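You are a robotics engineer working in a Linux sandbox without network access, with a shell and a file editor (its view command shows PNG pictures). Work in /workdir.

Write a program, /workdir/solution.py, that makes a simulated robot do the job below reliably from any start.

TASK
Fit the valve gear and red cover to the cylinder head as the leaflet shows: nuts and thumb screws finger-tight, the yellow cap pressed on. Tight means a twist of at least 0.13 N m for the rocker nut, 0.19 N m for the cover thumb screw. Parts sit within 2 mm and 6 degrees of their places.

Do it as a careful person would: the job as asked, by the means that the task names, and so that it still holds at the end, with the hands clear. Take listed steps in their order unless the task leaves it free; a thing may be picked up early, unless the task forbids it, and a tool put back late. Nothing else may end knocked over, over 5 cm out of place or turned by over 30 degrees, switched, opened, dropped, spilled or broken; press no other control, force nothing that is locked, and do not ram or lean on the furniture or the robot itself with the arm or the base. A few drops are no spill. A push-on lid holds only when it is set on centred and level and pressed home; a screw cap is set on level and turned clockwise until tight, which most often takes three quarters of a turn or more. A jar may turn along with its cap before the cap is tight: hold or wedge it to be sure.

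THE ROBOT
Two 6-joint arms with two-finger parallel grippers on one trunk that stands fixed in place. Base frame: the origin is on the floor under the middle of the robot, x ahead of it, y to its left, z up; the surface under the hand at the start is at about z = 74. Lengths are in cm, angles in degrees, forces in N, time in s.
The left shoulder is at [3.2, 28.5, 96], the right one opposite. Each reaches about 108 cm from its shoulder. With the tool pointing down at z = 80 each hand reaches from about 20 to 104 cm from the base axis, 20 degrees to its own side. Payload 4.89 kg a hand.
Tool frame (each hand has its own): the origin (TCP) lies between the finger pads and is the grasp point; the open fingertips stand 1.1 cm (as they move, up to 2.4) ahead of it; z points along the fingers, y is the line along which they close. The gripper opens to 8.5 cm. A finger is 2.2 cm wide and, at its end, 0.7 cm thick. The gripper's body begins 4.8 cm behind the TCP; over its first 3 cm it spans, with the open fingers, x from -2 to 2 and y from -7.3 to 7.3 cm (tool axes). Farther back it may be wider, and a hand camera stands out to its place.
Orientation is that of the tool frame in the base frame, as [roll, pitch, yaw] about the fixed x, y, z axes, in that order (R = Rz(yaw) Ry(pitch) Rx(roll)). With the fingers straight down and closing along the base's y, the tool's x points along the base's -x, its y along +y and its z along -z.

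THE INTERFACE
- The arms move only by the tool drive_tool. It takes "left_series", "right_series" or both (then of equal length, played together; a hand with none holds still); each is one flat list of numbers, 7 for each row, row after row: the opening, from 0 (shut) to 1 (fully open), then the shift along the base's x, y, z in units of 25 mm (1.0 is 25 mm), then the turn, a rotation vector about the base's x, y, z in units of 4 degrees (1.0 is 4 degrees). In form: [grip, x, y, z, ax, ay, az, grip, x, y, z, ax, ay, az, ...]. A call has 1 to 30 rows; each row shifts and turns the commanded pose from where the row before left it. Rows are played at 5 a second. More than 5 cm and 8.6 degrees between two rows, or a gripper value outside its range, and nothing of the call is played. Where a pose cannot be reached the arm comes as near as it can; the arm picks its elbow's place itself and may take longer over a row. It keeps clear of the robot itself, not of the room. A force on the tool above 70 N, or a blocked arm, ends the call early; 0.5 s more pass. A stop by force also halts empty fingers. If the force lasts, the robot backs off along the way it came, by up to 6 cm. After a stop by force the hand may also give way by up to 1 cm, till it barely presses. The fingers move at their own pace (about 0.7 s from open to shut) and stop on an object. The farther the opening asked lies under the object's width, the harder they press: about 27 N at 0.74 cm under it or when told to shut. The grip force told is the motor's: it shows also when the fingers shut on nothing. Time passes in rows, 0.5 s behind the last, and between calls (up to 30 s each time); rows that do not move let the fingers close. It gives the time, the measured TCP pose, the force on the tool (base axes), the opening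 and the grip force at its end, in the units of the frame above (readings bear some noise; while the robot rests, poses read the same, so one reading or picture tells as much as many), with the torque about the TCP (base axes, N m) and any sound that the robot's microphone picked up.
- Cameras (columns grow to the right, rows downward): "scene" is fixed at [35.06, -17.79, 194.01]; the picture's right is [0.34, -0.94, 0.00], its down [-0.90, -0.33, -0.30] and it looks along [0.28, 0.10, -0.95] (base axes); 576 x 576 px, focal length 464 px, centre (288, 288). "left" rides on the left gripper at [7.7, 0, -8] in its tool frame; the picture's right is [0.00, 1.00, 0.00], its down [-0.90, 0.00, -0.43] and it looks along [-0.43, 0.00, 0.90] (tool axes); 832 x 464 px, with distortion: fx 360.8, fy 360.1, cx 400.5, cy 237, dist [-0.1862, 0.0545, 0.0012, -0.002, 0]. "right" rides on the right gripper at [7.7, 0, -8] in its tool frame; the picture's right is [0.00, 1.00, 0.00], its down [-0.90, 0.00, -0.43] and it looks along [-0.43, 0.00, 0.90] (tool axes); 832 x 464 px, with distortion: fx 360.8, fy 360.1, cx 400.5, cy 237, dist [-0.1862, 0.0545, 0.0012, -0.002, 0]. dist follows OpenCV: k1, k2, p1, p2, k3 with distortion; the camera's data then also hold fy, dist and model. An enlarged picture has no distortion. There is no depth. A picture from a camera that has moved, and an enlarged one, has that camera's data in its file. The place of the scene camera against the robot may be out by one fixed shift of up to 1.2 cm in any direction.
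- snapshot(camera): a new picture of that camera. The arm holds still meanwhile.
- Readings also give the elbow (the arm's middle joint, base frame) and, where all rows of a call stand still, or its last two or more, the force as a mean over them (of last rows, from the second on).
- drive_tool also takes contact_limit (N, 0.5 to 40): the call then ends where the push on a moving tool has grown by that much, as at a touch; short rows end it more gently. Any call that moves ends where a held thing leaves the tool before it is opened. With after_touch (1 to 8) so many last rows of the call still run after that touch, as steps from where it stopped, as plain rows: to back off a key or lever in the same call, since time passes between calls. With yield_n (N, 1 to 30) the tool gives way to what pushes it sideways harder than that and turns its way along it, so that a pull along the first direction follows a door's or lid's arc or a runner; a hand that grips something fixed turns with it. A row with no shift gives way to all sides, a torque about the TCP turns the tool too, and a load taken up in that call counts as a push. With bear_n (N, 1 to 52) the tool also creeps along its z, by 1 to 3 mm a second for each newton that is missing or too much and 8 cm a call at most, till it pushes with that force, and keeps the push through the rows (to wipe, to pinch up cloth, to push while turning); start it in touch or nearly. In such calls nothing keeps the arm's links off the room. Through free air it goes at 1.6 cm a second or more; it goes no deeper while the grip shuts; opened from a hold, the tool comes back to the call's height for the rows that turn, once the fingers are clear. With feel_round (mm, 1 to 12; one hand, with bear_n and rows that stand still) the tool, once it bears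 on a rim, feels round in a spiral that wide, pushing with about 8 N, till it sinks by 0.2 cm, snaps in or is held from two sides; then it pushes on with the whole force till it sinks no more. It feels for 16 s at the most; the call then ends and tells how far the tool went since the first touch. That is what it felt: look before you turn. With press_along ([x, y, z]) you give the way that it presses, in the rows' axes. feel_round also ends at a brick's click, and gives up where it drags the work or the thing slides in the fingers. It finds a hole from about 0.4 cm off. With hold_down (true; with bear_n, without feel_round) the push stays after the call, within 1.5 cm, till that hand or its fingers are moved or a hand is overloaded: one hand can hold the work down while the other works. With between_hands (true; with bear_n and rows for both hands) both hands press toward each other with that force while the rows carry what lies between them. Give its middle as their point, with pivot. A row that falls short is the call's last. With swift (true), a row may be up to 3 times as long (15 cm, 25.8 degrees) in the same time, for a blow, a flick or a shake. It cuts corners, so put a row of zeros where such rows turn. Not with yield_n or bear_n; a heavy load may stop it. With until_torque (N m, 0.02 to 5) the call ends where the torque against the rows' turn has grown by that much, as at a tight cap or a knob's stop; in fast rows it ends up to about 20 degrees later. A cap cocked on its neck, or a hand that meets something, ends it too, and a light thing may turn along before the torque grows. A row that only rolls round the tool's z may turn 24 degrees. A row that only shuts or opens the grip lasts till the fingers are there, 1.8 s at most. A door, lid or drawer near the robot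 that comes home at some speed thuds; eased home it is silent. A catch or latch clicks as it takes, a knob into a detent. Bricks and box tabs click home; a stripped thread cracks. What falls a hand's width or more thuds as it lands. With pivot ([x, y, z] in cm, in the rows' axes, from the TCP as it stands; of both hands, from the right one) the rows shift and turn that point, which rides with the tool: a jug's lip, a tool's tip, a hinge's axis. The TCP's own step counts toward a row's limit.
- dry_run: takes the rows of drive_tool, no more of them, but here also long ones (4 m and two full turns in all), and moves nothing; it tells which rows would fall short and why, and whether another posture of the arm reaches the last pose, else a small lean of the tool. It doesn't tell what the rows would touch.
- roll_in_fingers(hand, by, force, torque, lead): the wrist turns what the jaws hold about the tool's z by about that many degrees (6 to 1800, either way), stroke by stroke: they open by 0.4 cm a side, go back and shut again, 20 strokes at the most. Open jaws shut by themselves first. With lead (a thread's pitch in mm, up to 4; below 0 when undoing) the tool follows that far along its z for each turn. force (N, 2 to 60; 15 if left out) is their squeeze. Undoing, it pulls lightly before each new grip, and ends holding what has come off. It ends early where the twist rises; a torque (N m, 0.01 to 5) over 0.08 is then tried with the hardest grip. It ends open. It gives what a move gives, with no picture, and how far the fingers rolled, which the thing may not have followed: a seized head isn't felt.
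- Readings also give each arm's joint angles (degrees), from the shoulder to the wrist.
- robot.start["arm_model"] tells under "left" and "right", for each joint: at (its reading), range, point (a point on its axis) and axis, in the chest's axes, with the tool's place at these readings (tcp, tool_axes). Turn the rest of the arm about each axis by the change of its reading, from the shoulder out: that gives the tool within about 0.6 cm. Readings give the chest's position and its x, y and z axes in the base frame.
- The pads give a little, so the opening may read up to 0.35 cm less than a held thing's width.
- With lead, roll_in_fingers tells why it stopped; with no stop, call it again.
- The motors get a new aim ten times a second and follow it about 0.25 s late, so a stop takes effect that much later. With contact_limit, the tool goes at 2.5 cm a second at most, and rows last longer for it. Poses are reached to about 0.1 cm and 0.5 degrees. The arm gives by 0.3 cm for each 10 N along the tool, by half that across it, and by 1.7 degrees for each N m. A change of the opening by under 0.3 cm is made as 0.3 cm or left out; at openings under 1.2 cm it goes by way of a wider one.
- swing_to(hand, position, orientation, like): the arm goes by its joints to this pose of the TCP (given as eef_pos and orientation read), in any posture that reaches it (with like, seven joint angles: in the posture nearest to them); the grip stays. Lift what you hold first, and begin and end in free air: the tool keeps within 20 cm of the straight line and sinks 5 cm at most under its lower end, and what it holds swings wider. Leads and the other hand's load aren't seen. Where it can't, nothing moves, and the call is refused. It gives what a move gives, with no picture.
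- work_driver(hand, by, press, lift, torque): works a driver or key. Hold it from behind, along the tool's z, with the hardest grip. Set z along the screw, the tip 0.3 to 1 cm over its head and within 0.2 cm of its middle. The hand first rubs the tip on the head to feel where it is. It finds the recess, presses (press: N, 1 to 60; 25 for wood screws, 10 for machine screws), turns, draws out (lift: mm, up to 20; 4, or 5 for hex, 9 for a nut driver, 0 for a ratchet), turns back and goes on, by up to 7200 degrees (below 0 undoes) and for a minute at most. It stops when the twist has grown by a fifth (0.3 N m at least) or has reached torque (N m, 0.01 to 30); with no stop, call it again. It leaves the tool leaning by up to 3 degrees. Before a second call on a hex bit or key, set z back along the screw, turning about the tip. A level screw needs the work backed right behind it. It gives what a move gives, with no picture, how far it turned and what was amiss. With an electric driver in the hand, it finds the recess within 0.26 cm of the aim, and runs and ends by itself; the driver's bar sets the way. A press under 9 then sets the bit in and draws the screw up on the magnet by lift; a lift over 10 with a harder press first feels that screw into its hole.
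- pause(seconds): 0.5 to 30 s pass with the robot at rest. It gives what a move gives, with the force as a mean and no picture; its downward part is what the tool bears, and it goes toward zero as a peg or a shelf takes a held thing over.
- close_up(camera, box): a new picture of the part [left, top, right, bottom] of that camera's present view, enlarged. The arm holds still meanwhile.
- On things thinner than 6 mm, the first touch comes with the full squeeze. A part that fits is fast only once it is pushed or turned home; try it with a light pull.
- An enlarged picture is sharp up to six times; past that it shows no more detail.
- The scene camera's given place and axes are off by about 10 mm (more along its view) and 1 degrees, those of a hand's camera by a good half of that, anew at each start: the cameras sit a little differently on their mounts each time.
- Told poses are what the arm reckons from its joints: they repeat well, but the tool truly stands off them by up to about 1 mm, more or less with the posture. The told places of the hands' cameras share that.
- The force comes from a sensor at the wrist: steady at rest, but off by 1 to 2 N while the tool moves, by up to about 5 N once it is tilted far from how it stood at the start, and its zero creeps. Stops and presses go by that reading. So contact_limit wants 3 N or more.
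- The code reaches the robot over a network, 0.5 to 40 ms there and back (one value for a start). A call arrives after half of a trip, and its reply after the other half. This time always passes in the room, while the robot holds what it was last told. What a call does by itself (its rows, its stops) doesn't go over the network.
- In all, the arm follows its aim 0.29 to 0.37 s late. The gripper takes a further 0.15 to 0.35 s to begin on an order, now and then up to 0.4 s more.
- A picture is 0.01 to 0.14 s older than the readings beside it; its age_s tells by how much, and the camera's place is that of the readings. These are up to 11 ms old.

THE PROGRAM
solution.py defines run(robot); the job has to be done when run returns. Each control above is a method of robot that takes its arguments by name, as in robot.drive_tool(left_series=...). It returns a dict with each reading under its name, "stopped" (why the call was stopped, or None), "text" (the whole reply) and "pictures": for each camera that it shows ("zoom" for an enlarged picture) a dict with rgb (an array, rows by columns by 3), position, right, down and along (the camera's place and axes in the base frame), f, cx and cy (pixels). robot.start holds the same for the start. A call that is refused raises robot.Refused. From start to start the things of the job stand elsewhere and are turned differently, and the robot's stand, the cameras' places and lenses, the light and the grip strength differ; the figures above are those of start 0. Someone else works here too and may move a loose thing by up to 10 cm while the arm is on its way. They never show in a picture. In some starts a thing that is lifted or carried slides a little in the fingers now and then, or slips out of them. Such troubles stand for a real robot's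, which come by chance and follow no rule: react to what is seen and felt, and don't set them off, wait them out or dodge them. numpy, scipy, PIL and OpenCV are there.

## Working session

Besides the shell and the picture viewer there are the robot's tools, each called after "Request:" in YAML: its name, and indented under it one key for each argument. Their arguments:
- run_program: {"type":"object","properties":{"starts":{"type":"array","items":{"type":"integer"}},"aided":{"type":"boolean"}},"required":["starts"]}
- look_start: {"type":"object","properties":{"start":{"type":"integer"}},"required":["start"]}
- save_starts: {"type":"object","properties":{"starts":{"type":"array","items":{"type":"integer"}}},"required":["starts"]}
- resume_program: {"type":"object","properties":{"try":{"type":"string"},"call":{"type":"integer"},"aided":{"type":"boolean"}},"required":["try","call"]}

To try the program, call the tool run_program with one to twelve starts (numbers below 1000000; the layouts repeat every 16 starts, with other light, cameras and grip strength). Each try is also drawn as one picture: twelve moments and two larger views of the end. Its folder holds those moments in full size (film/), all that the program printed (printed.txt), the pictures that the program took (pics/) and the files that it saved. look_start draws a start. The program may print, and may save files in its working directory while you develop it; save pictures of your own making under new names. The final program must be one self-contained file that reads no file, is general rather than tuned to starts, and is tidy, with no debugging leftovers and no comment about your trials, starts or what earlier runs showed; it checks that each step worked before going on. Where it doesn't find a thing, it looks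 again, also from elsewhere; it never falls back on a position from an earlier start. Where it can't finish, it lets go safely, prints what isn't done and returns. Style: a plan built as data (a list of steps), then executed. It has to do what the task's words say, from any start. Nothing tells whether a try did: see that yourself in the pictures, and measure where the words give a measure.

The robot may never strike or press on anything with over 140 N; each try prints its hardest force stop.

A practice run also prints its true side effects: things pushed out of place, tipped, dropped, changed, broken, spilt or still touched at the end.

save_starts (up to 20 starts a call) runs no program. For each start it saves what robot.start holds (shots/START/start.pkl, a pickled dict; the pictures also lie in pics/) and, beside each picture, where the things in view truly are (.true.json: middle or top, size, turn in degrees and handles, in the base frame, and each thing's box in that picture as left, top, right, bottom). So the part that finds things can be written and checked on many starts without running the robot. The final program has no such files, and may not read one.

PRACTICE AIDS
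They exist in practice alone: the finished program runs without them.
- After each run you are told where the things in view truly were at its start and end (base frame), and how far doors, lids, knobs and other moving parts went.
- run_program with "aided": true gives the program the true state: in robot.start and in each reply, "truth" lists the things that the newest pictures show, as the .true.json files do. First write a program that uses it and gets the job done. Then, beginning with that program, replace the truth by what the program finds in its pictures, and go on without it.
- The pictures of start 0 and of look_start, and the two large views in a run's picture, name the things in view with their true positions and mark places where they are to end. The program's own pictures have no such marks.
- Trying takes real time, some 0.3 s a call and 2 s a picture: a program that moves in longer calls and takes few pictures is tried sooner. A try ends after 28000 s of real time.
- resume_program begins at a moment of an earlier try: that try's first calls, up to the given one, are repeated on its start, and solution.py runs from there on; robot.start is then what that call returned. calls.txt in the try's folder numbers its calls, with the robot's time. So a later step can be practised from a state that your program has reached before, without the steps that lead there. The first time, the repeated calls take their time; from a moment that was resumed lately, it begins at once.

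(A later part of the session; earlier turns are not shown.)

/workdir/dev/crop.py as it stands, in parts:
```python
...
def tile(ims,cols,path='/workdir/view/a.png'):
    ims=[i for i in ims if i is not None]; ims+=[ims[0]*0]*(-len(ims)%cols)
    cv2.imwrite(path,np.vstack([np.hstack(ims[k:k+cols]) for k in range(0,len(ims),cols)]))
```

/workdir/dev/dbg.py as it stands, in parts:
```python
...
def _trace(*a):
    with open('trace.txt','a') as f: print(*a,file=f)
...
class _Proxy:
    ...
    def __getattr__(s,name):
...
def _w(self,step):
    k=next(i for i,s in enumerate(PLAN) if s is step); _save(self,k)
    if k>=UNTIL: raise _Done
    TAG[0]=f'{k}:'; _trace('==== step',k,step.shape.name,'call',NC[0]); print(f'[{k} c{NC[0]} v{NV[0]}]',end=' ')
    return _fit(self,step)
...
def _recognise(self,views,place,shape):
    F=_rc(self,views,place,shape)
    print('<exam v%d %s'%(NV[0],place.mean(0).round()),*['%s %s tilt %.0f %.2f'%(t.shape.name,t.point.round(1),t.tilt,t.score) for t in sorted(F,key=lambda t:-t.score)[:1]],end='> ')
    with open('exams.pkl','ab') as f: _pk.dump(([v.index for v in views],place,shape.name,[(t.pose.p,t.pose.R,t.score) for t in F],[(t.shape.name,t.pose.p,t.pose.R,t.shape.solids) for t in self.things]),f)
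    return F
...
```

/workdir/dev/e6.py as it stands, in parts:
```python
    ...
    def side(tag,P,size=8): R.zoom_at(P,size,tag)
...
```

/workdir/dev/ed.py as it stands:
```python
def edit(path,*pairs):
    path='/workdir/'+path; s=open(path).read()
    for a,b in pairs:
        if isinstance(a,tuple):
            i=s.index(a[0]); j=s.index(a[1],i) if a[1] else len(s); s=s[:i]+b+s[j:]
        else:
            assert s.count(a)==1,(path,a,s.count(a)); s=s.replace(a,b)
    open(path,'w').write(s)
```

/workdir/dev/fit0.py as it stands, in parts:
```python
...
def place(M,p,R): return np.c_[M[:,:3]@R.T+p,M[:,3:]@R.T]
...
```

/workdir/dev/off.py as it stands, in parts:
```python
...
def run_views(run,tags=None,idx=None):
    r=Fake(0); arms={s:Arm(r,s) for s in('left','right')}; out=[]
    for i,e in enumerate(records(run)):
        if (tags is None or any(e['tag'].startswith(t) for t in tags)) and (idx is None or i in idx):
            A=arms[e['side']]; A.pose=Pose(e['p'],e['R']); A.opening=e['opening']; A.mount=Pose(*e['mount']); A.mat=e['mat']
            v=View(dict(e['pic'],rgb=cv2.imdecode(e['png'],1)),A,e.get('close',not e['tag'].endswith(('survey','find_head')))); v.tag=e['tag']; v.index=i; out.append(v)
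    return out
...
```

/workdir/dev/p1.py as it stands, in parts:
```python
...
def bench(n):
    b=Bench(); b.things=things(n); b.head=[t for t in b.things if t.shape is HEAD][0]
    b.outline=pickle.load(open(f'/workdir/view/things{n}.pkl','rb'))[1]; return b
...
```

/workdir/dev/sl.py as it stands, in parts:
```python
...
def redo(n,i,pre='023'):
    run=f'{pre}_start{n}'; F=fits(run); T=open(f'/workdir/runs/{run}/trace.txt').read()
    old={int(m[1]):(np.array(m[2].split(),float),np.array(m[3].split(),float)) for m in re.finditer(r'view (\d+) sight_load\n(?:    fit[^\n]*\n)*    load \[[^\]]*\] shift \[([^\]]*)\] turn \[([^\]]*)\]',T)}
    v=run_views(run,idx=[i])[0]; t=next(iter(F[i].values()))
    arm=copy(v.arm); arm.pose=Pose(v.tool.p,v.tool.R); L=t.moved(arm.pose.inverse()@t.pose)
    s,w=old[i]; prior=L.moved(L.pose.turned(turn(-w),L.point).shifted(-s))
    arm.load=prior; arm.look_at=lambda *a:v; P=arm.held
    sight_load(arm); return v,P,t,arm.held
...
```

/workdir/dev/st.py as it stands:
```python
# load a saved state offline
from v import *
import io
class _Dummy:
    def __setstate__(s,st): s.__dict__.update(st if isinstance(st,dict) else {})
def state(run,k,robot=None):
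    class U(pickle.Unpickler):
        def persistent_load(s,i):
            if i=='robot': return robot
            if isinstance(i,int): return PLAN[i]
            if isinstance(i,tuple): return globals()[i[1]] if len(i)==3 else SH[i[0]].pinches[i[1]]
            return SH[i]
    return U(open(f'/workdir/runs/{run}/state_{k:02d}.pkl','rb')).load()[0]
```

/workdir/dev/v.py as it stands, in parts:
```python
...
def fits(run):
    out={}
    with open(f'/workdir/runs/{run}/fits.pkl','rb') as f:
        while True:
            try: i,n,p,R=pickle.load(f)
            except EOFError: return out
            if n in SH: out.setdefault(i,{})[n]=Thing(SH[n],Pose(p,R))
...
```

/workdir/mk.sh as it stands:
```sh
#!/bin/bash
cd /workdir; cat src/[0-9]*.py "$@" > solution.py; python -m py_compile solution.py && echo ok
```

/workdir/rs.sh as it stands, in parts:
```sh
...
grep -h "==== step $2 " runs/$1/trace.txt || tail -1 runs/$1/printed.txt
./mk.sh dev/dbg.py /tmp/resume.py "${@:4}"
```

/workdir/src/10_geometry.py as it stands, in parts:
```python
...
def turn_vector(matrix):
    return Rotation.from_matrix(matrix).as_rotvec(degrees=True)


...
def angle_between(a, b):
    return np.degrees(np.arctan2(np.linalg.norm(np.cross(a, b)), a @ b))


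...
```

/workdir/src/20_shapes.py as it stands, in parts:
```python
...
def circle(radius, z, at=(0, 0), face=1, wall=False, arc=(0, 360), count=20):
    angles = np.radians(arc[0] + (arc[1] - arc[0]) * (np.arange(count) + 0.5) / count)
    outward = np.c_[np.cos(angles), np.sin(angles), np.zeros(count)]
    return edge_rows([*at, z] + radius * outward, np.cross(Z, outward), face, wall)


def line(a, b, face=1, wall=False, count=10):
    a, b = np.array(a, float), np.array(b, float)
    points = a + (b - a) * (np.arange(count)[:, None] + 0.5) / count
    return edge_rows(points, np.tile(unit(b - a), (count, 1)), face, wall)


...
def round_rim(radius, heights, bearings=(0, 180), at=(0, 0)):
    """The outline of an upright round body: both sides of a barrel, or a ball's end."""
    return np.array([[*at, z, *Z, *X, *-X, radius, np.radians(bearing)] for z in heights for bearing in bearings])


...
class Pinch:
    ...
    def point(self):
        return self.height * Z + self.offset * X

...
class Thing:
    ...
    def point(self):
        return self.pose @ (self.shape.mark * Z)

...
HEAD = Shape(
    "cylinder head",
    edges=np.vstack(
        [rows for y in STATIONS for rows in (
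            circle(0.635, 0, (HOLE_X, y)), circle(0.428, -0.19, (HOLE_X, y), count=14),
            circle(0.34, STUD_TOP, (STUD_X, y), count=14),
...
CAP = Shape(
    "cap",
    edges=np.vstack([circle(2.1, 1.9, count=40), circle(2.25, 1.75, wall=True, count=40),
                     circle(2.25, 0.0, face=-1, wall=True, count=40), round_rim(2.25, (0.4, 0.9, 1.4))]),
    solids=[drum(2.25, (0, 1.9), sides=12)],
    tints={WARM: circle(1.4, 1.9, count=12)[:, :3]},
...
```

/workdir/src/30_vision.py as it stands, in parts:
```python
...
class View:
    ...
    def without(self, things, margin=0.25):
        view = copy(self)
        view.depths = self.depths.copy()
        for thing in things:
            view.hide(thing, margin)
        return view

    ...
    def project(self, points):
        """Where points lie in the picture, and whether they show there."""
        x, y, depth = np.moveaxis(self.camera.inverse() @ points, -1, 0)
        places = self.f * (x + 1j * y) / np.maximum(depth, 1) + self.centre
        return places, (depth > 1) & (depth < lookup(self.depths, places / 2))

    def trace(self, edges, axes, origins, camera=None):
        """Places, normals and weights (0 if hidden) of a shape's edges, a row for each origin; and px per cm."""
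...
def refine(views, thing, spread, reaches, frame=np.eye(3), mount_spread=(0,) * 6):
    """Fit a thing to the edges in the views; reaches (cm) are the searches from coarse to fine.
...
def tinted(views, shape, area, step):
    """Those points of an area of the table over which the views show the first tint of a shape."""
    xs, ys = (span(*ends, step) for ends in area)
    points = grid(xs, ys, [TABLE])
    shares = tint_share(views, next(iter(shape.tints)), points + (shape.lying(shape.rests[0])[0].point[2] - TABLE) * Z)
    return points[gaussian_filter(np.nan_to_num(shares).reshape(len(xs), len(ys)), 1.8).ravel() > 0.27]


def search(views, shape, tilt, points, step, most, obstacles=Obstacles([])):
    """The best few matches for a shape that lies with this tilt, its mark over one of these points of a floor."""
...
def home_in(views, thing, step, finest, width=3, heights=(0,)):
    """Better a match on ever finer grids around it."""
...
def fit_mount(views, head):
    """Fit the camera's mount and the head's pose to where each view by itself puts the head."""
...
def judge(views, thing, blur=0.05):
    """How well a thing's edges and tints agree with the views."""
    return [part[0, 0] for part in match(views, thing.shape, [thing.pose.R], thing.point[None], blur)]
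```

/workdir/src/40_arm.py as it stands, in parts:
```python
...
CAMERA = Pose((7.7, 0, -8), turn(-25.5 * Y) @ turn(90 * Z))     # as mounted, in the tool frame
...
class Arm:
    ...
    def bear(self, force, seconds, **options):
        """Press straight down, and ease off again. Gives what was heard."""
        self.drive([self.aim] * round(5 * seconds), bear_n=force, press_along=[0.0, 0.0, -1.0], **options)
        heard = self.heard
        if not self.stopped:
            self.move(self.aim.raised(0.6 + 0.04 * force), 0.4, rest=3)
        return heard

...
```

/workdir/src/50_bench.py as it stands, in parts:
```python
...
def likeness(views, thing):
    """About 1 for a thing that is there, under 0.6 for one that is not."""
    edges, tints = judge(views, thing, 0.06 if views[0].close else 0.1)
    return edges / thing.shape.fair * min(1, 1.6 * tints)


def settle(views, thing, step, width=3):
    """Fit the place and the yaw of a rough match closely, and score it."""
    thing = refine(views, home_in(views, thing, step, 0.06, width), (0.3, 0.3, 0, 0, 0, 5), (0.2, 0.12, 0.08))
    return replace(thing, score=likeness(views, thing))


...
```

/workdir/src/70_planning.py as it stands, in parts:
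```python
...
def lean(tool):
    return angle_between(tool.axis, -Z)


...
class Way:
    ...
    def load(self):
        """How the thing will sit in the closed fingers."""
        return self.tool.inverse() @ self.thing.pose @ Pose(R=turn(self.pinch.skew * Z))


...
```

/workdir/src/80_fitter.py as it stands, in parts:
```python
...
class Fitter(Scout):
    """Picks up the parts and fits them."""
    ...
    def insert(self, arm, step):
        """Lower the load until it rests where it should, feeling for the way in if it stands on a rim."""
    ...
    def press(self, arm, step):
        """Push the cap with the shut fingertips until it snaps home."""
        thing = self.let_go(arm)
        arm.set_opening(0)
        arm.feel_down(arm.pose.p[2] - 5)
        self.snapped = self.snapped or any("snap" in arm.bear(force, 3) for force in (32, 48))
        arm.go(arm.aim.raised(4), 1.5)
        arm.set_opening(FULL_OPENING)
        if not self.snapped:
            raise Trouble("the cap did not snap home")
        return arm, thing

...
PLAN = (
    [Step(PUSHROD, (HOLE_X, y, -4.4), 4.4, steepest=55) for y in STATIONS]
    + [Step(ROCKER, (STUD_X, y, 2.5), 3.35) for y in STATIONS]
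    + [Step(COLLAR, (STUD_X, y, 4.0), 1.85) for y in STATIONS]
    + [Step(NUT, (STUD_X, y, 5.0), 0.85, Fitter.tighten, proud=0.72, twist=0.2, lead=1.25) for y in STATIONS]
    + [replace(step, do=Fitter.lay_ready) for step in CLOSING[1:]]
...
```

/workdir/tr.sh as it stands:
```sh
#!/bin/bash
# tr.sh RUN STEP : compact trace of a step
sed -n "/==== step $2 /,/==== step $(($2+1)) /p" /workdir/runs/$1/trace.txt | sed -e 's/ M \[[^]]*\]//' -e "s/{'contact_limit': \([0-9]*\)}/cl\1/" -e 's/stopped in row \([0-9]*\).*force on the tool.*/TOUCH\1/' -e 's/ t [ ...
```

View /workdir/view/a.png

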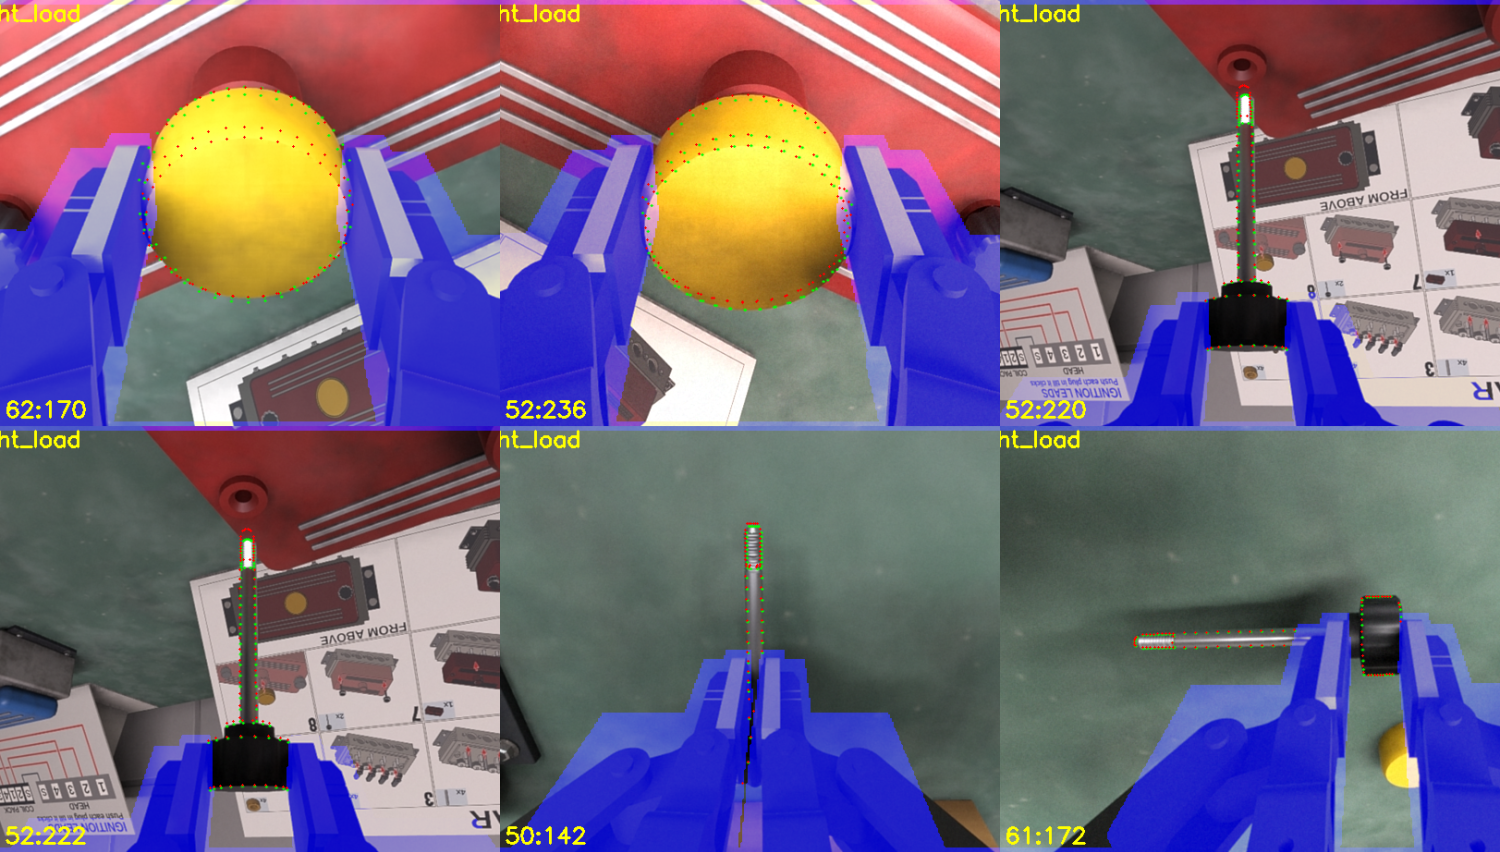

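```bash
cd /workdir/dev; export OMP_NUM_THREADS=1 OPENBLAS_NUM_THREADS=1; cat > q.py <<'E'
from sl import *
ims=[]
for a in ('52:220','52:222','50:142','56:229'):
    v,P,t,h=redo(*map(int,a.split(':')))
    c=v.project(t.pose@(.5*Z))[0]; k=6
    raw=cv2.resize(v.rgb[:,:,::-1],None,fx=k,fy=k,interpolation=cv2.INTER_CUBIC); im=raw.copy()
    for th,col in((t,(255,0,0)),(h,(0,255,0))):
        u,_,w,_=v.trace(th.shape.edges,th.pose.R,th.pose.p[None])
        for q in u[w>0]: cv2.circle(im,(int((q.real+.5)*k),int((q.imag+.5)*k)),2,col,-1)
    x,y=int(c.real*k),int(c.imag*k)
    ims+=[raw[y-200:y+250,x-90:x+90],im[y-200:y+250,x-90:x+90]]
cv2.imwrite('/workdir/view/a.png',np.hstack(ims))
E
python q.py; grep -n -A22 "view 220 " ../runs/023_start52/trace.txt | cut -c1-200
```

```text
1145:  view 220 sight_load
1146-    fit thumb screw [61.76 -2.43 88.57] yaw -28.7 axis [ 0.01 -0.    1.  ] moved [ 0.03  0.06 -0.07] edges 0.66
1147-    load [ 0.41 -0.03  1.75] shift [ 0.45 -0.03  0.04] turn [-0.4  0.8 -1.3]
1148-  view 221 sight_work
1149-    fit cover [62.02  6.95 79.78] yaw 0.0 axis [0. 0. 1.] moved [-0.05 -0.04  0.  ] edges 0.76
1150-825 drive l 3 [ 0.2 -0.2  0.3]  -> [61.2, -2.18, 99.16] [178.6, 43.7, 149.0] F [0.1, 2.2, 0.8] M [-0.17, 0.1, -0.2] w 2.65  t 2130.3
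1151-  view 222 sight_load
1152-    fit thumb screw [62.03 -2.55 88.88] yaw -28.8 axis [-0.01 -0.01  1.  ] moved [-0.03  0.05 -0.03] edges 0.66
1153-    load [ 0.43 -0.05  1.77] shift [ 0.02 -0.02  0.02] turn [-0.2  0.3  0.2]
1154-  view 223 sight_work
1155-    fit cover [61.99  6.93 79.78] yaw 0.0 axis [0. 0. 1.] moved [-0.03 -0.02  0.  ] edges 0.76
1156-828 drive l 3 [0. 0. 0.]  -> [61.2, -2.17, 99.15] [179.1, 44.0, 149.4] F [0.2, 2.4, 1.0] M [-0.17, 0.12, -0.23] w 2.65  t 2132.4
1157-829 drive l 30 [ 0.    0.   -5.93] {'contact_limit': 5} -> [61.16, -2.16, 97.15] [179.1, 43.9, 149.4] F [0.6, 1.4, 1.0] M [-0.07, 0.18, -0.16] w 2.65 stopped in row 13 (left hand): the force on t
1158-830 drive l 5 [0. 0. 0.] {'bear_n': 8, 'press_along': [0.0, 0.0, -1.0], 'feel_round': 3} -> [61.04, -2.08, 90.71] [-179.6, 43.0, 150.2] F [0.6, 1.8, 2.1] M [-0.17, 0.13, -0.22] w 2.65 stopped in 
1159-831 drive l 6 [0.  0.  0.9]  -> [61.04, -2.09, 91.63] [-179.6, 43.0, 150.2] F [0.4, 1.5, 0.3] M [-0.12, 0.07, -0.17] w 2.65  t 2143.5
1160-832 drive l 8 [ 0.   0.  -1.6] {'contact_limit': 5} -> [61.05, -2.1, 90.73] [-179.6, 43.0, 150.2] F [0.7, 1.7, 2.2] M [-0.13, 0.15, -0.18] w 2.65 stopped in row 7 (left hand): the force on the to
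1161-833 drive l 1 [0. 0. 0.]  -> [61.05, -2.1, 90.72] [-179.6, 43.0, 150.2] F [0.5, 1.4, 1.4] M [-0.08, 0.15, -0.16] w 3.6  t 2147.0
1162-834 drive l 6 [0. 0. 5.]  -> [61.04, -2.08, 95.7] [-179.6, 43.0, 150.2] F [0.8, 2.0, 0.6] M [-0.17, 0.11, -0.22] w 3.6  t 2148.9
1163-835 drive r 1 [0. 0. 0.]  -> [41.96, -56.04, 109.97] [-179.7, -0.1, -180.0] F [1.2, 0.4, -0.4] M [-0.09, 0.19, 0.0] w 3.64  t 2150.3
1164-836 drive l 6 [ 0.   0.  14.3]  -> [61.07, -2.1, 110.01] [-179.6, 43.0, 150.2] F [0.7, 1.8, 0.8] M [-0.14, 0.13, -0.21] w 3.6  t 2152.2
1165-837 drive l 18 [-19.1  58.1   0. ]  -> [41.96, 56.0, 110.0] [180.0, 0.2, -179.9] F [-0.7, 0.2, 1.0] M [-0.05, -0.11, 0.01] w 3.6  t 2156.5
1166-838 drive r 15 [20.  53.4  0. ]  -> [61.96, -2.6, 109.92] [-179.5, -0.1, -150.1] F [0.7, -0.7, -0.1] M [0.07, 0.1, -0.01] w 3.64  t 2160.3
1167-839 drive r 6 [  0.   -0.1 -15.2]  -> [61.93, -2.66, 94.76] [-179.5, -0.1, -150.1] F [0.6, 0.0, 0.4] M [-0.03, 0.1, 0.01] w 3.64  t 2162.2
```

View /workdir/view/a.png

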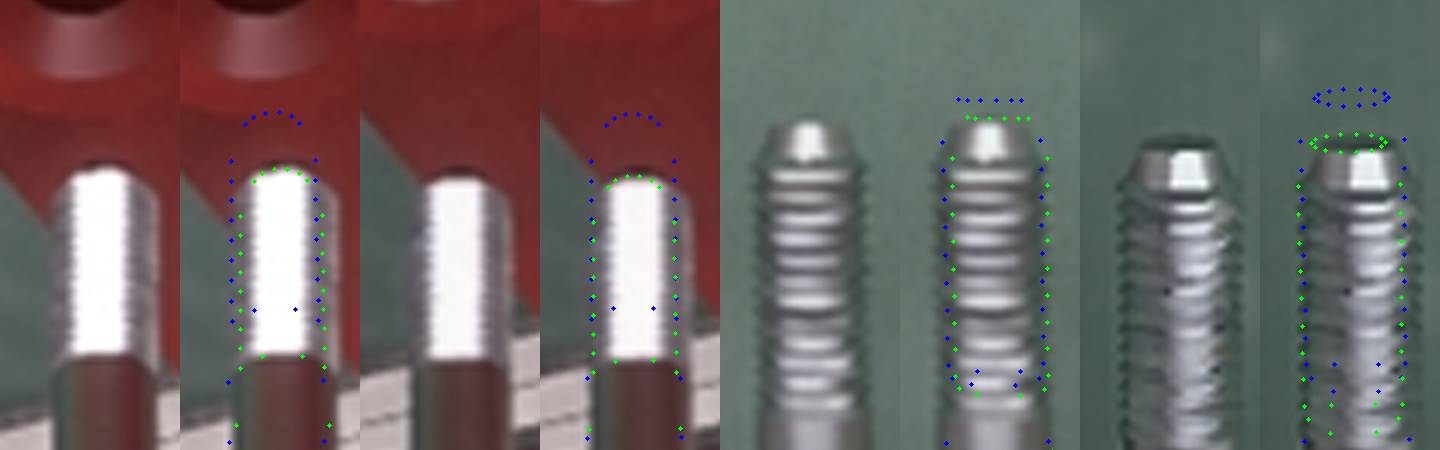

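```bash
cd /workdir/dev; export OMP_NUM_THREADS=1 OPENBLAS_NUM_THREADS=1; python - <<'E'
from ed import edit
edit('src/20_shapes.py',("def line(a, b, face=1",'''def shoulder(radius, z, count):
    """A top edge that is so rounded that it shows only as an outline, on the far side."""
    rows = circle(radius, z, wall=True, count=count)
    rows[:, 6:12] = np.tile(0.3 * Z - rows[:, 9:12], 2)
    return rows


def line(a, b, face=1'''),
("""    edges=np.vstack([circle(2.1, 1.9, count=40), circle(2.25, 1.75, wall=True, count=40),
                     circle(2.25, 0.0, face=-1, wall=True, count=40), round_rim(2.25, (0.4, 0.9, 1.4))]),""",
"""    edges=np.vstack([shoulder(2.23, 1.8, 48), circle(2.25, 0, face=-1, wall=True, count=48), round_rim(2.25, (0.4, 0.9, 1.4))]),"""))
E
cat > q.py <<'E'
from sl import *
for n in sys.argv[1:]:
    run=f'023_start{n}'; F=fits(run); f=state(run,0); B=f.bench
    V=run_views(run,['survey'])[:12]
    known=[t for t in B.things if t.shape is CAP]
    bare=[v.without([t for t in B.things if t not in known]) for v in V]
    for t in known: s=settle(bare,t,.12); print(n,'survey %.2f'%s.score,s.point-t.point)
    for v in run_views(run,['21:']):
        kind=v.tag.split(':')[-1]
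        if 'cap' not in F.get(v.index,{}): continue
        t=F[v.index]['cap']
        if kind=='sight_load':
            v,P,t,h=redo(int(n),v.index); print('   load',v.index,'angle %.1f'%angle_between(P.pose.axis,h.pose.axis),h.pose.p-t.pose.p,'%.2f'%likeness([v],h))
        else: s=settle([v],t,.1); print('  ',kind,'%.2f'%s.score,s.point-t.point)
E
python q.py 52 55 56 > /tmp/a.txt & python q.py 61 62 51; wait; cat /tmp/a.txt
```

```text
61 survey 1.17 [-0.03 -0.01  0.  ]
   sight 1.20 [-0.05  0.05  0.  ]
   sight 1.19 [-0.03  0.04  0.  ]
   sight 1.18 [-0.01  0.02  0.  ]
   load 183 angle 0.1 [-0.01  0.01 -0.01] 1.11
   inspect 1.15 [0.04 0.02 0.  ]
62 survey 1.09 [-0.05 -0.01  0.  ]
   sight 1.19 [-0.04 -0.03  0.  ]
   sight 1.18 [-0.03  0.01  0.  ]
   sight 1.15 [-0.02 -0.    0.  ]
   load 170 angle 0.0 [-0.01  0.01 -0.02] 1.06
   inspect 1.16 [-0.01 -0.01  0.  ]
51 survey 1.18 [-0.02  0.    0.  ]
52 survey 1.13 [-0.04  0.02  0.  ]
   sight 1.19 [-0.06  0.04  0.  ]
   sight 1.16 [-0.04  0.03  0.  ]
   sight 1.11 [-0.03  0.03  0.  ]
   load 236 angle 6.0 [0.05 0.09 0.06] 1.07
   load 238 angle 0.0 [-0.04  0.02 -0.02] 1.04
   load 240 angle 0.0 [-0.04  0.02 -0.02] 1.06
   load 242 angle 0.0 [-0.03  0.01 -0.03] 0.94
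   sight 1.19 [-0.06  0.04  0.  ]
   sight 1.16 [-0.03  0.03  0.  ]
   sight 1.11 [-0.02  0.03  0.  ]
   load 259 angle 0.0 [-0.01 -0.01 -0.01] 0.99
   inspect 1.14 [0.04 0.03 0.  ]
55 survey 1.16 [-0.05 -0.01  0.  ]
   sight 1.20 [-0.06  0.04  0.  ]
   sight 1.16 [-0.05  0.03  0.  ]
   sight 1.12 [-0.03  0.05  0.  ]
   load 234 angle 0.1 [-0.01  0.   -0.01] 1.06
   inspect 1.16 [ 0.05 -0.03  0.  ]
56 survey 1.18 [-0.05 -0.05  0.  ]
   sight 1.20 [-0.05  0.04  0.  ]
   sight 1.18 [-0.02  0.01  0.  ]
   sight 1.17 [-0.01  0.02  0.  ]
   load 240 angle 0.0 [-0.01 -0.   -0.01] 1.07
   inspect 1.12 [0.1  0.02 0.  ]
```

```bash
cd /workdir; ./tr.sh 023_start52 21 | grep -v "^ view" | sed -n 12,50p | cut -c1-150
```

```text
898 r 1 [0. 0. 0.] -> [48.89,-11.64,76.43] [180.0,-0.3,-165.1] F [0.6,0.1,0.0] w 5.41 
 fit cap [ 48.9 -11.66 74. ] yaw 0.0 axis [0. 0. 1.] moved [-0. -0.01 0. ] edges 0.90
900 r 1 [0. 0. 0.] -> [48.89,-11.64,76.43] [180.0,-0.3,-165.1] F [0.5,0.2,-0.2] w 4.59 
901 r 3 [0. 0. 4.] -> [48.89,-11.63,80.4] [180.0,-0.4,-165.1] F [-0.3,1.1,-1.4] w 4.59 
902 r 7 [ 0. 0. 13.2] -> [48.88,-11.64,93.61] [180.0,-0.3,-165.1] F [0.3,0.5,-2.0] w 4.59 
903 r 10 [13.1 18.5 0. ] -> [61.99,6.86,93.62] [-179.8,-0.1,-150.0] F [0.3,0.8,-1.9] w 4.59 
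 fit cap [62.18 6.91 91.18] yaw 15.0 axis [0. 0. 1.] moved [ 0.01 -0.05 -0.01] edges 0.76
 load [-0.19 -0.05 1.34] shift [-0.19 -0.05 0.01] turn [0. 0.1 0. ]
 fit cover [62.06 6.99 79.78] yaw 0.0 axis [0. 0. 1.] moved [0.12 0.09 0. ] edges 0.70
906 r 3 [-0.1 0.1 0. ] -> [61.97,6.92,93.59] [-179.8,-0.1,-150.0] F [0.0,0.1,-1.3] w 4.59 
907 r 3 [-0.1 0. 0. ] -> [61.86,6.92,93.61] [-179.8,-0.1,-150.0] F [0.8,0.8,-1.7] w 4.59 
908 r 17 [ 0. 0. -3.3] cl5 -> [61.98,6.96,91.31] [-179.8,0.1,-150.0] F [3.8,2.2,-1.9] w 4.59 TOUCH15
909 r 5 [0. 0. 0.] {'bear_n': 8,'press_along': [0.0,0.0,-1.0],'feel_round': 3} -> [62.07,6.99,90.5] [-179.8,-0.4,-150.3] F [-0.8,-1.6,-0.5] w 4.59 sto
910 r 6 [0. 0. 0.9] -> [62.14,7.14,91.48] [-179.8,-0.2,-150.3] F [-0.1,-0.2,0.9] w 4.59 heard: pop
911 r 7 [ 0. 0. -1.2] cl5 -> [62.11,7.09,91.39] [-179.8,-0.2,-150.3] F [0.7,-0.1,-1.3] w 4.59 TOUCH4
912 r 7 [0. 0. 2.2] -> [62.13,7.1,93.58] [-179.8,-0.2,-150.3] F [0.8,1.1,-2.4] w 4.59 
913 r 3 [-0.3 -0.2 0. ] -> [61.86,6.94,93.62] [179.9,-0.1,-150.0] F [1.1,0.9,-2.0] w 4.59 
 fit cap [62.07 6.98 91.19] yaw 15.0 axis [0. 0. 1.] moved [ 0.02 -0.02 0.01] edges 0.73
 load [-0.21 -0.07 1.33] shift [-0.01 -0.03 -0.01] turn [0. 0.1 0. ]
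 fit cover [62.09 6.99 79.78] yaw 0.0 axis [0. 0. 1.] moved [0.02 0. 0. ] edges 0.71
916 r 18 [ 0. 0. -3.4] cl5 -> [61.92,6.94,91.44] [180.0,0.1,-150.0] F [3.1,1.7,0.2] w 4.59 TOUCH15
917 r 5 [0. 0. 0.] {'bear_n': 8,'press_along': [0.0,0.0,-1.0],'feel_round': 3} -> [62.03,7.03,90.61] [-180.0,-0.2,-150.0] F [0.5,0.1,0.9] w 4.59 stopp
918 r 6 [0. 0. 0.9] -> [62.0,7.03,91.44] [-180.0,-0.1,-150.0] F [0.7,1.1,-1.9] w 4.59 
919 r 7 [ 0. 0. -1.2] cl5 -> [62.05,7.04,90.61] [-180.0,-0.2,-150.0] F [0.0,0.7,0.3] w 4.59 TOUCH7
920 r 8 [0. 0. 3.] -> [62.02,7.03,93.55] [-180.0,-0.1,-150.0] F [0.5,1.3,-1.8] w 4.59 
921 r 3 [-0.2 -0.1 0.1] -> [61.87,6.93,93.64] [-180.0,-0.1,-150.0] F [0.3,0.7,-1.0] w 4.59 
 fit cap [62.1 6.96 91.22] yaw 15.0 axis [0. 0. 1.] moved [ 0.02 -0.01 0.01] edges 0.72
 load [-0.22 -0.09 1.32] shift [-0.01 -0.02 -0.01] turn [ 0.1 0. -0. ]
 fit cover [62.07 6.99 79.78] yaw 0.0 axis [0. 0. 1.] moved [-0.02 -0. 0. ] edges 0.71
924 r 18 [ 0. 0. -3.4] cl5 -> [61.96,6.96,91.36] [-180.0,0.2,-150.0] F [3.5,1.7,-1.4] w 4.59 TOUCH16
925 r 5 [0. 0. 0.] {'bear_n': 8,'press_along': [0.0,0.0,-1.0],'feel_round': 3} -> [62.11,7.06,90.6] [-179.8,-0.3,-150.0] F [-0.4,-0.8,0.4] w 4.59 stop
926 r 6 [0. 0. 0.9] -> [62.13,7.06,91.43] [-179.9,-0.2,-150.0] F [0.3,0.9,-1.5] w 4.59 
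927 r 7 [ 0. 0. -1.2] cl5 -> [62.11,7.05,90.59] [-179.9,-0.2,-150.0] F [-0.9,-0.5,0.5] w 4.59 TOUCH7
928 r 8 [0. 0. 3.] -> [62.12,7.09,93.6] [-179.9,-0.2,-150.0] F [1.1,0.9,-2.1] w 4.59 
929 r 6 [0. 0. 6.] -> [62.1,7.12,99.57] [-179.9,-0.2,-150.0] F [-0.1,1.1,-1.8] w 4.59 
930 r 11 [ -8.3 -25.1 0. ] -> [53.86,-18.05,99.55] [-179.9,0.2,-164.8] F [0.6,1.7,-1.5] w 4.59 
931 r 3 [-0.1 0.1 0. ] -> [53.75,-17.95,99.54] [-179.9,0.2,-164.8] F [0.3,0.7,-1.6] w 4.59 
932 r 9 [ 0. 0. -20.3] -> [53.77,-17.94,79.24] [-179.9,0.2,-164.8] F [1.1,0.7,0.4] w 4.59 
 fit cap [ 54.03 -17.98 76.83] yaw 0.2 axis [-0. 0.01 1. ] moved [ 0.01 -0. 0.01] edges 0.75
```

```bash
cd /workdir/dev; export OMP_NUM_THREADS=1 OPENBLAS_NUM_THREADS=1; python - <<'E'
from ed import edit
edit('src/80_fitter.py',('''        self.snapped = self.snapped or any("snap" in arm.bear(force, 3) for force in (32, 48))
''','''        self.snapped = any("snap" in arm.bear(force, 3) or self.snapped for force in (32, 48))
'''))
E
cat > q.py <<'E'
from st import *
for n in sys.argv[1:]:
    run=f'023_start{n}'; f=state(run,0); H=f.bench.head
    view=run_views(run,['find_head'])[-1]; view.arm.mount=CAMERA
    guesses = search([view], HEAD, 0, tinted([view], HEAD, ((45, 92), (-30, 30)), 0.6), 0.6, 8)
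    G=sorted((home_in([view], guess, 0.3, 0.15, 5) for guess in guesses), key=lambda thing: -thing.score)
    head = refine([view], G[0], (1, 1, 0.7, 0, 0, 3), (0.4, 0.3, 0.2))
    wrong=[g for g in G if np.linalg.norm(g.point-head.point)>1.5][0]; wrong=refine([view], wrong, (1, 1, 0.7, 0, 0, 3), (0.4, 0.3, 0.2))
    print(n,'head %.2f wrong %.2f'%(judge([view],head,.15)[0],judge([view],wrong,.15)[0]),head.pose.p-H.pose.p,end=' ')
    V=run_views(run,['calibrate'])
    for arm in f.arms:
        W=[v for v in V if v.arm.side==arm.side and v.close]; W[0].arm.mount=CAMERA
        ok=fit_mount(W,head); m=W[0].arm.mount
        print(arm.side,ok,len(W),'med %.2f min %.2f'%(np.median([judge([v],head)[0] for v in W]),min(judge([v],head)[0] for v in W)),'dm %.3f %.2f'%(np.abs(m.p-arm.mount.p).max(),np.abs(turn_vector(m.R@arm.mount.R.T)).max()),end=' ')
    print(head.pose.p-H.pose.p)
E
python q.py 52 55 56 49 53 59 > /tmp/a.txt & python q.py 61 62 54 50 51 60; wait; cat /tmp/a.txt
```

```text
Traceback (most recent call last):
  File "/workdir/dev/q.py", line 5, in <module>
    guesses = search([view], HEAD, 0, tinted([view], HEAD, ((45, 92), (-30, 30)), 0.6), 0.6, 8)
                                      ~~~~~~^^^^^^^^^^^^^^^^^^^^^^^^^^^^^^^^^^^^^^^^^^
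  File "<string>", line 715, in tinted
  File "<string>", line 706, in tint_share
  File "<string>", line 579, in tints
TypeError: unsupported operand type(s) for -: 'float' and 'NoneType'
Traceback (most recent call last):
  File "/workdir/dev/q.py", line 5, in <module>
    guesses = search([view], HEAD, 0, tinted([view], HEAD, ((45, 92), (-30, 30)), 0.6), 0.6, 8)
                                      ~~~~~~^^^^^^^^^^^^^^^^^^^^^^^^^^^^^^^^^^^^^^^^^^
  File "<string>", line 715, in tinted
  File "<string>", line 706, in tint_share
  File "<string>", line 579, in tints
TypeError: unsupported operand type(s) for -: 'float' and 'NoneType'
```

```bash
cd /workdir/dev; export OMP_NUM_THREADS=1 OPENBLAS_NUM_THREADS=1; sed -i 's/view.arm.mount=CAMERA$/view.arm.mount=CAMERA; view.arm.mat=view.mat_chroma()/' q.py; python q.py 52 55 56 49 53 59 > /tmp/a.txt & python q.py 61 62 54 50 51 60; wait; cat /tmp/a.txt
```

```text
61 head 0.57 wrong 0.41 [-0.11  0.43 -0.64] left True 12 med 0.77 min 0.62 dm 0.000 0.00 right True 13 med 0.73 min 0.61 dm 0.000 0.00 [ 0. -0. -0.]
62 head 0.54 wrong 0.33 [-0.21  0.69 -0.49] left True 13 med 0.75 min 0.61 dm 0.000 0.00 right True 14 med 0.74 min 0.62 dm 0.006 0.01 [-0. -0. -0.]
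54 head 0.56 wrong 0.22 [-0.26 -0.05 -0.13] left True 12 med 0.77 min 0.64 dm 0.000 0.00 right True 14 med 0.73 min 0.61 dm 0.010 0.02 [ 0. -0. -0.]
50 head 0.62 wrong 0.42 [-0.28 -1.16  0.21] left True 13 med 0.73 min 0.61 dm 0.000 0.00 right True 13 med 0.71 min 0.60 dm 0.007 0.02 [-0.  0. -0.]
51 head 0.51 wrong 0.39 [-0.01  0.54 -0.27] left True 13 med 0.70 min 0.58 dm 0.000 0.00 right True 14 med 0.72 min 0.60 dm 0.003 0.01 [-0.  0. -0.]
60 head 0.64 wrong 0.40 [-0.29 -0.08  0.04] left True 11 med 0.74 min 0.63 dm 0.000 0.00 right True 13 med 0.76 min 0.65 dm 0.003 0.01 [-0. -0. -0.]
52 head 0.63 wrong 0.43 [ 0.5  -0.47  0.52] left True 13 med 0.77 min 0.62 dm 0.000 0.00 right True 13 med 0.74 min 0.62 dm 0.004 0.01 [-0. -0. -0.]
55 head 0.55 wrong 0.21 [ 0.31 -0.75  0.02] left True 13 med 0.73 min 0.59 dm 0.000 0.00 right True 14 med 0.73 min 0.63 dm 0.006 0.01 [-0. -0. -0.]
56 head 0.67 wrong 0.40 [-0.14  0.18 -0.12] left True 12 med 0.74 min 0.63 dm 0.000 0.00 right True 14 med 0.75 min 0.64 dm 0.002 0.01 [ 0. -0. -0.]
49 head 0.58 wrong 0.27 [ 0.42 -0.41 -0.06] left True 12 med 0.75 min 0.63 dm 0.000 0.00 right True 14 med 0.77 min 0.63 dm 0.003 0.01 [-0. -0. -0.]
53 head 0.57 wrong 0.17 [-0.64 -0.89 -0.55] left True 13 med 0.76 min 0.59 dm 0.000 0.00 right True 14 med 0.73 min 0.61 dm 0.006 0.01 [-0. -0. -0.]
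59 head 0.65 wrong 0.39 [-0.55 -0.18 -0.56] left True 12 med 0.76 min 0.63 dm 0.000 0.00 right True 13 med 0.74 min 0.61 dm 0.007 0.02 [-0. -0. -0.]
```

```bash
cd /workdir; cat > dev/slip.py <<'E'

# ---- induced slips (development only)
SL=dict(plan=None,left=None,arm=None); NSLIP=3
_w0=Fitter.carry_out
def _ws(self,step):
    k=next(i for i,s in enumerate(PLAN) if s is step)
    if SL['plan'] is None:
        rng=np.random.default_rng(int(self.bench.head.pose.p[0]*1000))
        SL['plan']={int(i):rng.uniform(3,38) for i in rng.choice([i for i,s in enumerate(PLAN) if s.do is Fitter.fit],NSLIP,replace=False)}
    SL['left']=SL['plan'].get(k); SL['f']=self
    return _w0(self,step)
Fitter.carry_out=_ws
def _dt(s,**k):
    call=_Proxy.__getattr__(s,'drive_tool')
    side='left' if 'left_series' in k else 'right'
    arm=SL.get('f') and SL['f'].arms[side=='right']
    if arm and arm.load and SL['left'] is not None and len(k)==1:
        rows=np.reshape(k[side+'_series'],(-1,7)); d=np.cumsum(np.linalg.norm(rows[:,1:4],axis=1)*2.5)
        if d[-1]>SL['left']:
            j=int(np.searchsorted(d,SL['left'])); rows=np.vstack([rows,np.zeros((3,7))])[:min(30,j+4)]; rows[max(0,j-1):,0]=min(1,(arm.opening+2)/8.5); SL['left']=None
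            r=dict(call(**{side+'_series':[float(v) for v in rows.ravel()]})); r['stopped']='left the tool'
            print('{SLIP %s at %s}'%(arm.load.shape.name,np.round(r[side+'_eef_pos'])),end=' ')
            return r
        SL['left']-=d[-1]
    return call(**k)
_Proxy.drive_tool=_dt
_take=Fitter.take
def _tk(self,way):
    if not way.thing.usual and way.thing.tilt>1 or way.pinch is not way.thing.shape.pinches[0]:
        print('{take %s tilt %.0f pinch %.1f lean %.0f v%d}'%(way.thing.shape.name,way.thing.tilt,way.pinch.width,lean(way.tool),NV[0]),end=' ')
    _take(self,way)
Fitter.take=_tk
E
python - <<'E'
import sys; sys.path.insert(0,'/workdir/dev')
from ed import edit
edit('dev/dbg.py',("""    print('<exam v%d %s'%(NV[0],place.mean(0).round()),*['%s %s tilt %.0f %.2f'%(t.shape.name,t.point.round(1),t.tilt,t.score) for t in sorted(F,key=lambda t:-t.score)[:1]],end='> ')
""","""    _trace('<exam v%d %s'%(NV[0],place.mean(0).round()),*['%s %s tilt %.0f %.2f'%(t.shape.name,t.point.round(1),t.tilt,t.score) for t in sorted(F,key=lambda t:-t.score)[:2]])
    for t in sorted(F,key=lambda t:-t.score)[:1]:
        if t.score>.56: print('<v%d %s %s t%.0f %.2f>'%(NV[0],t.shape.name,t.point.round(),t.tilt,t.score),end=' ')
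"""),
("print(f'[{k} c{NC[0]} v{NV[0]}]',end=' ')","print(f'[{k}]',end='')"))
E
./mk.sh dev/dbg.py dev/slip.py
```

```text
ok
```

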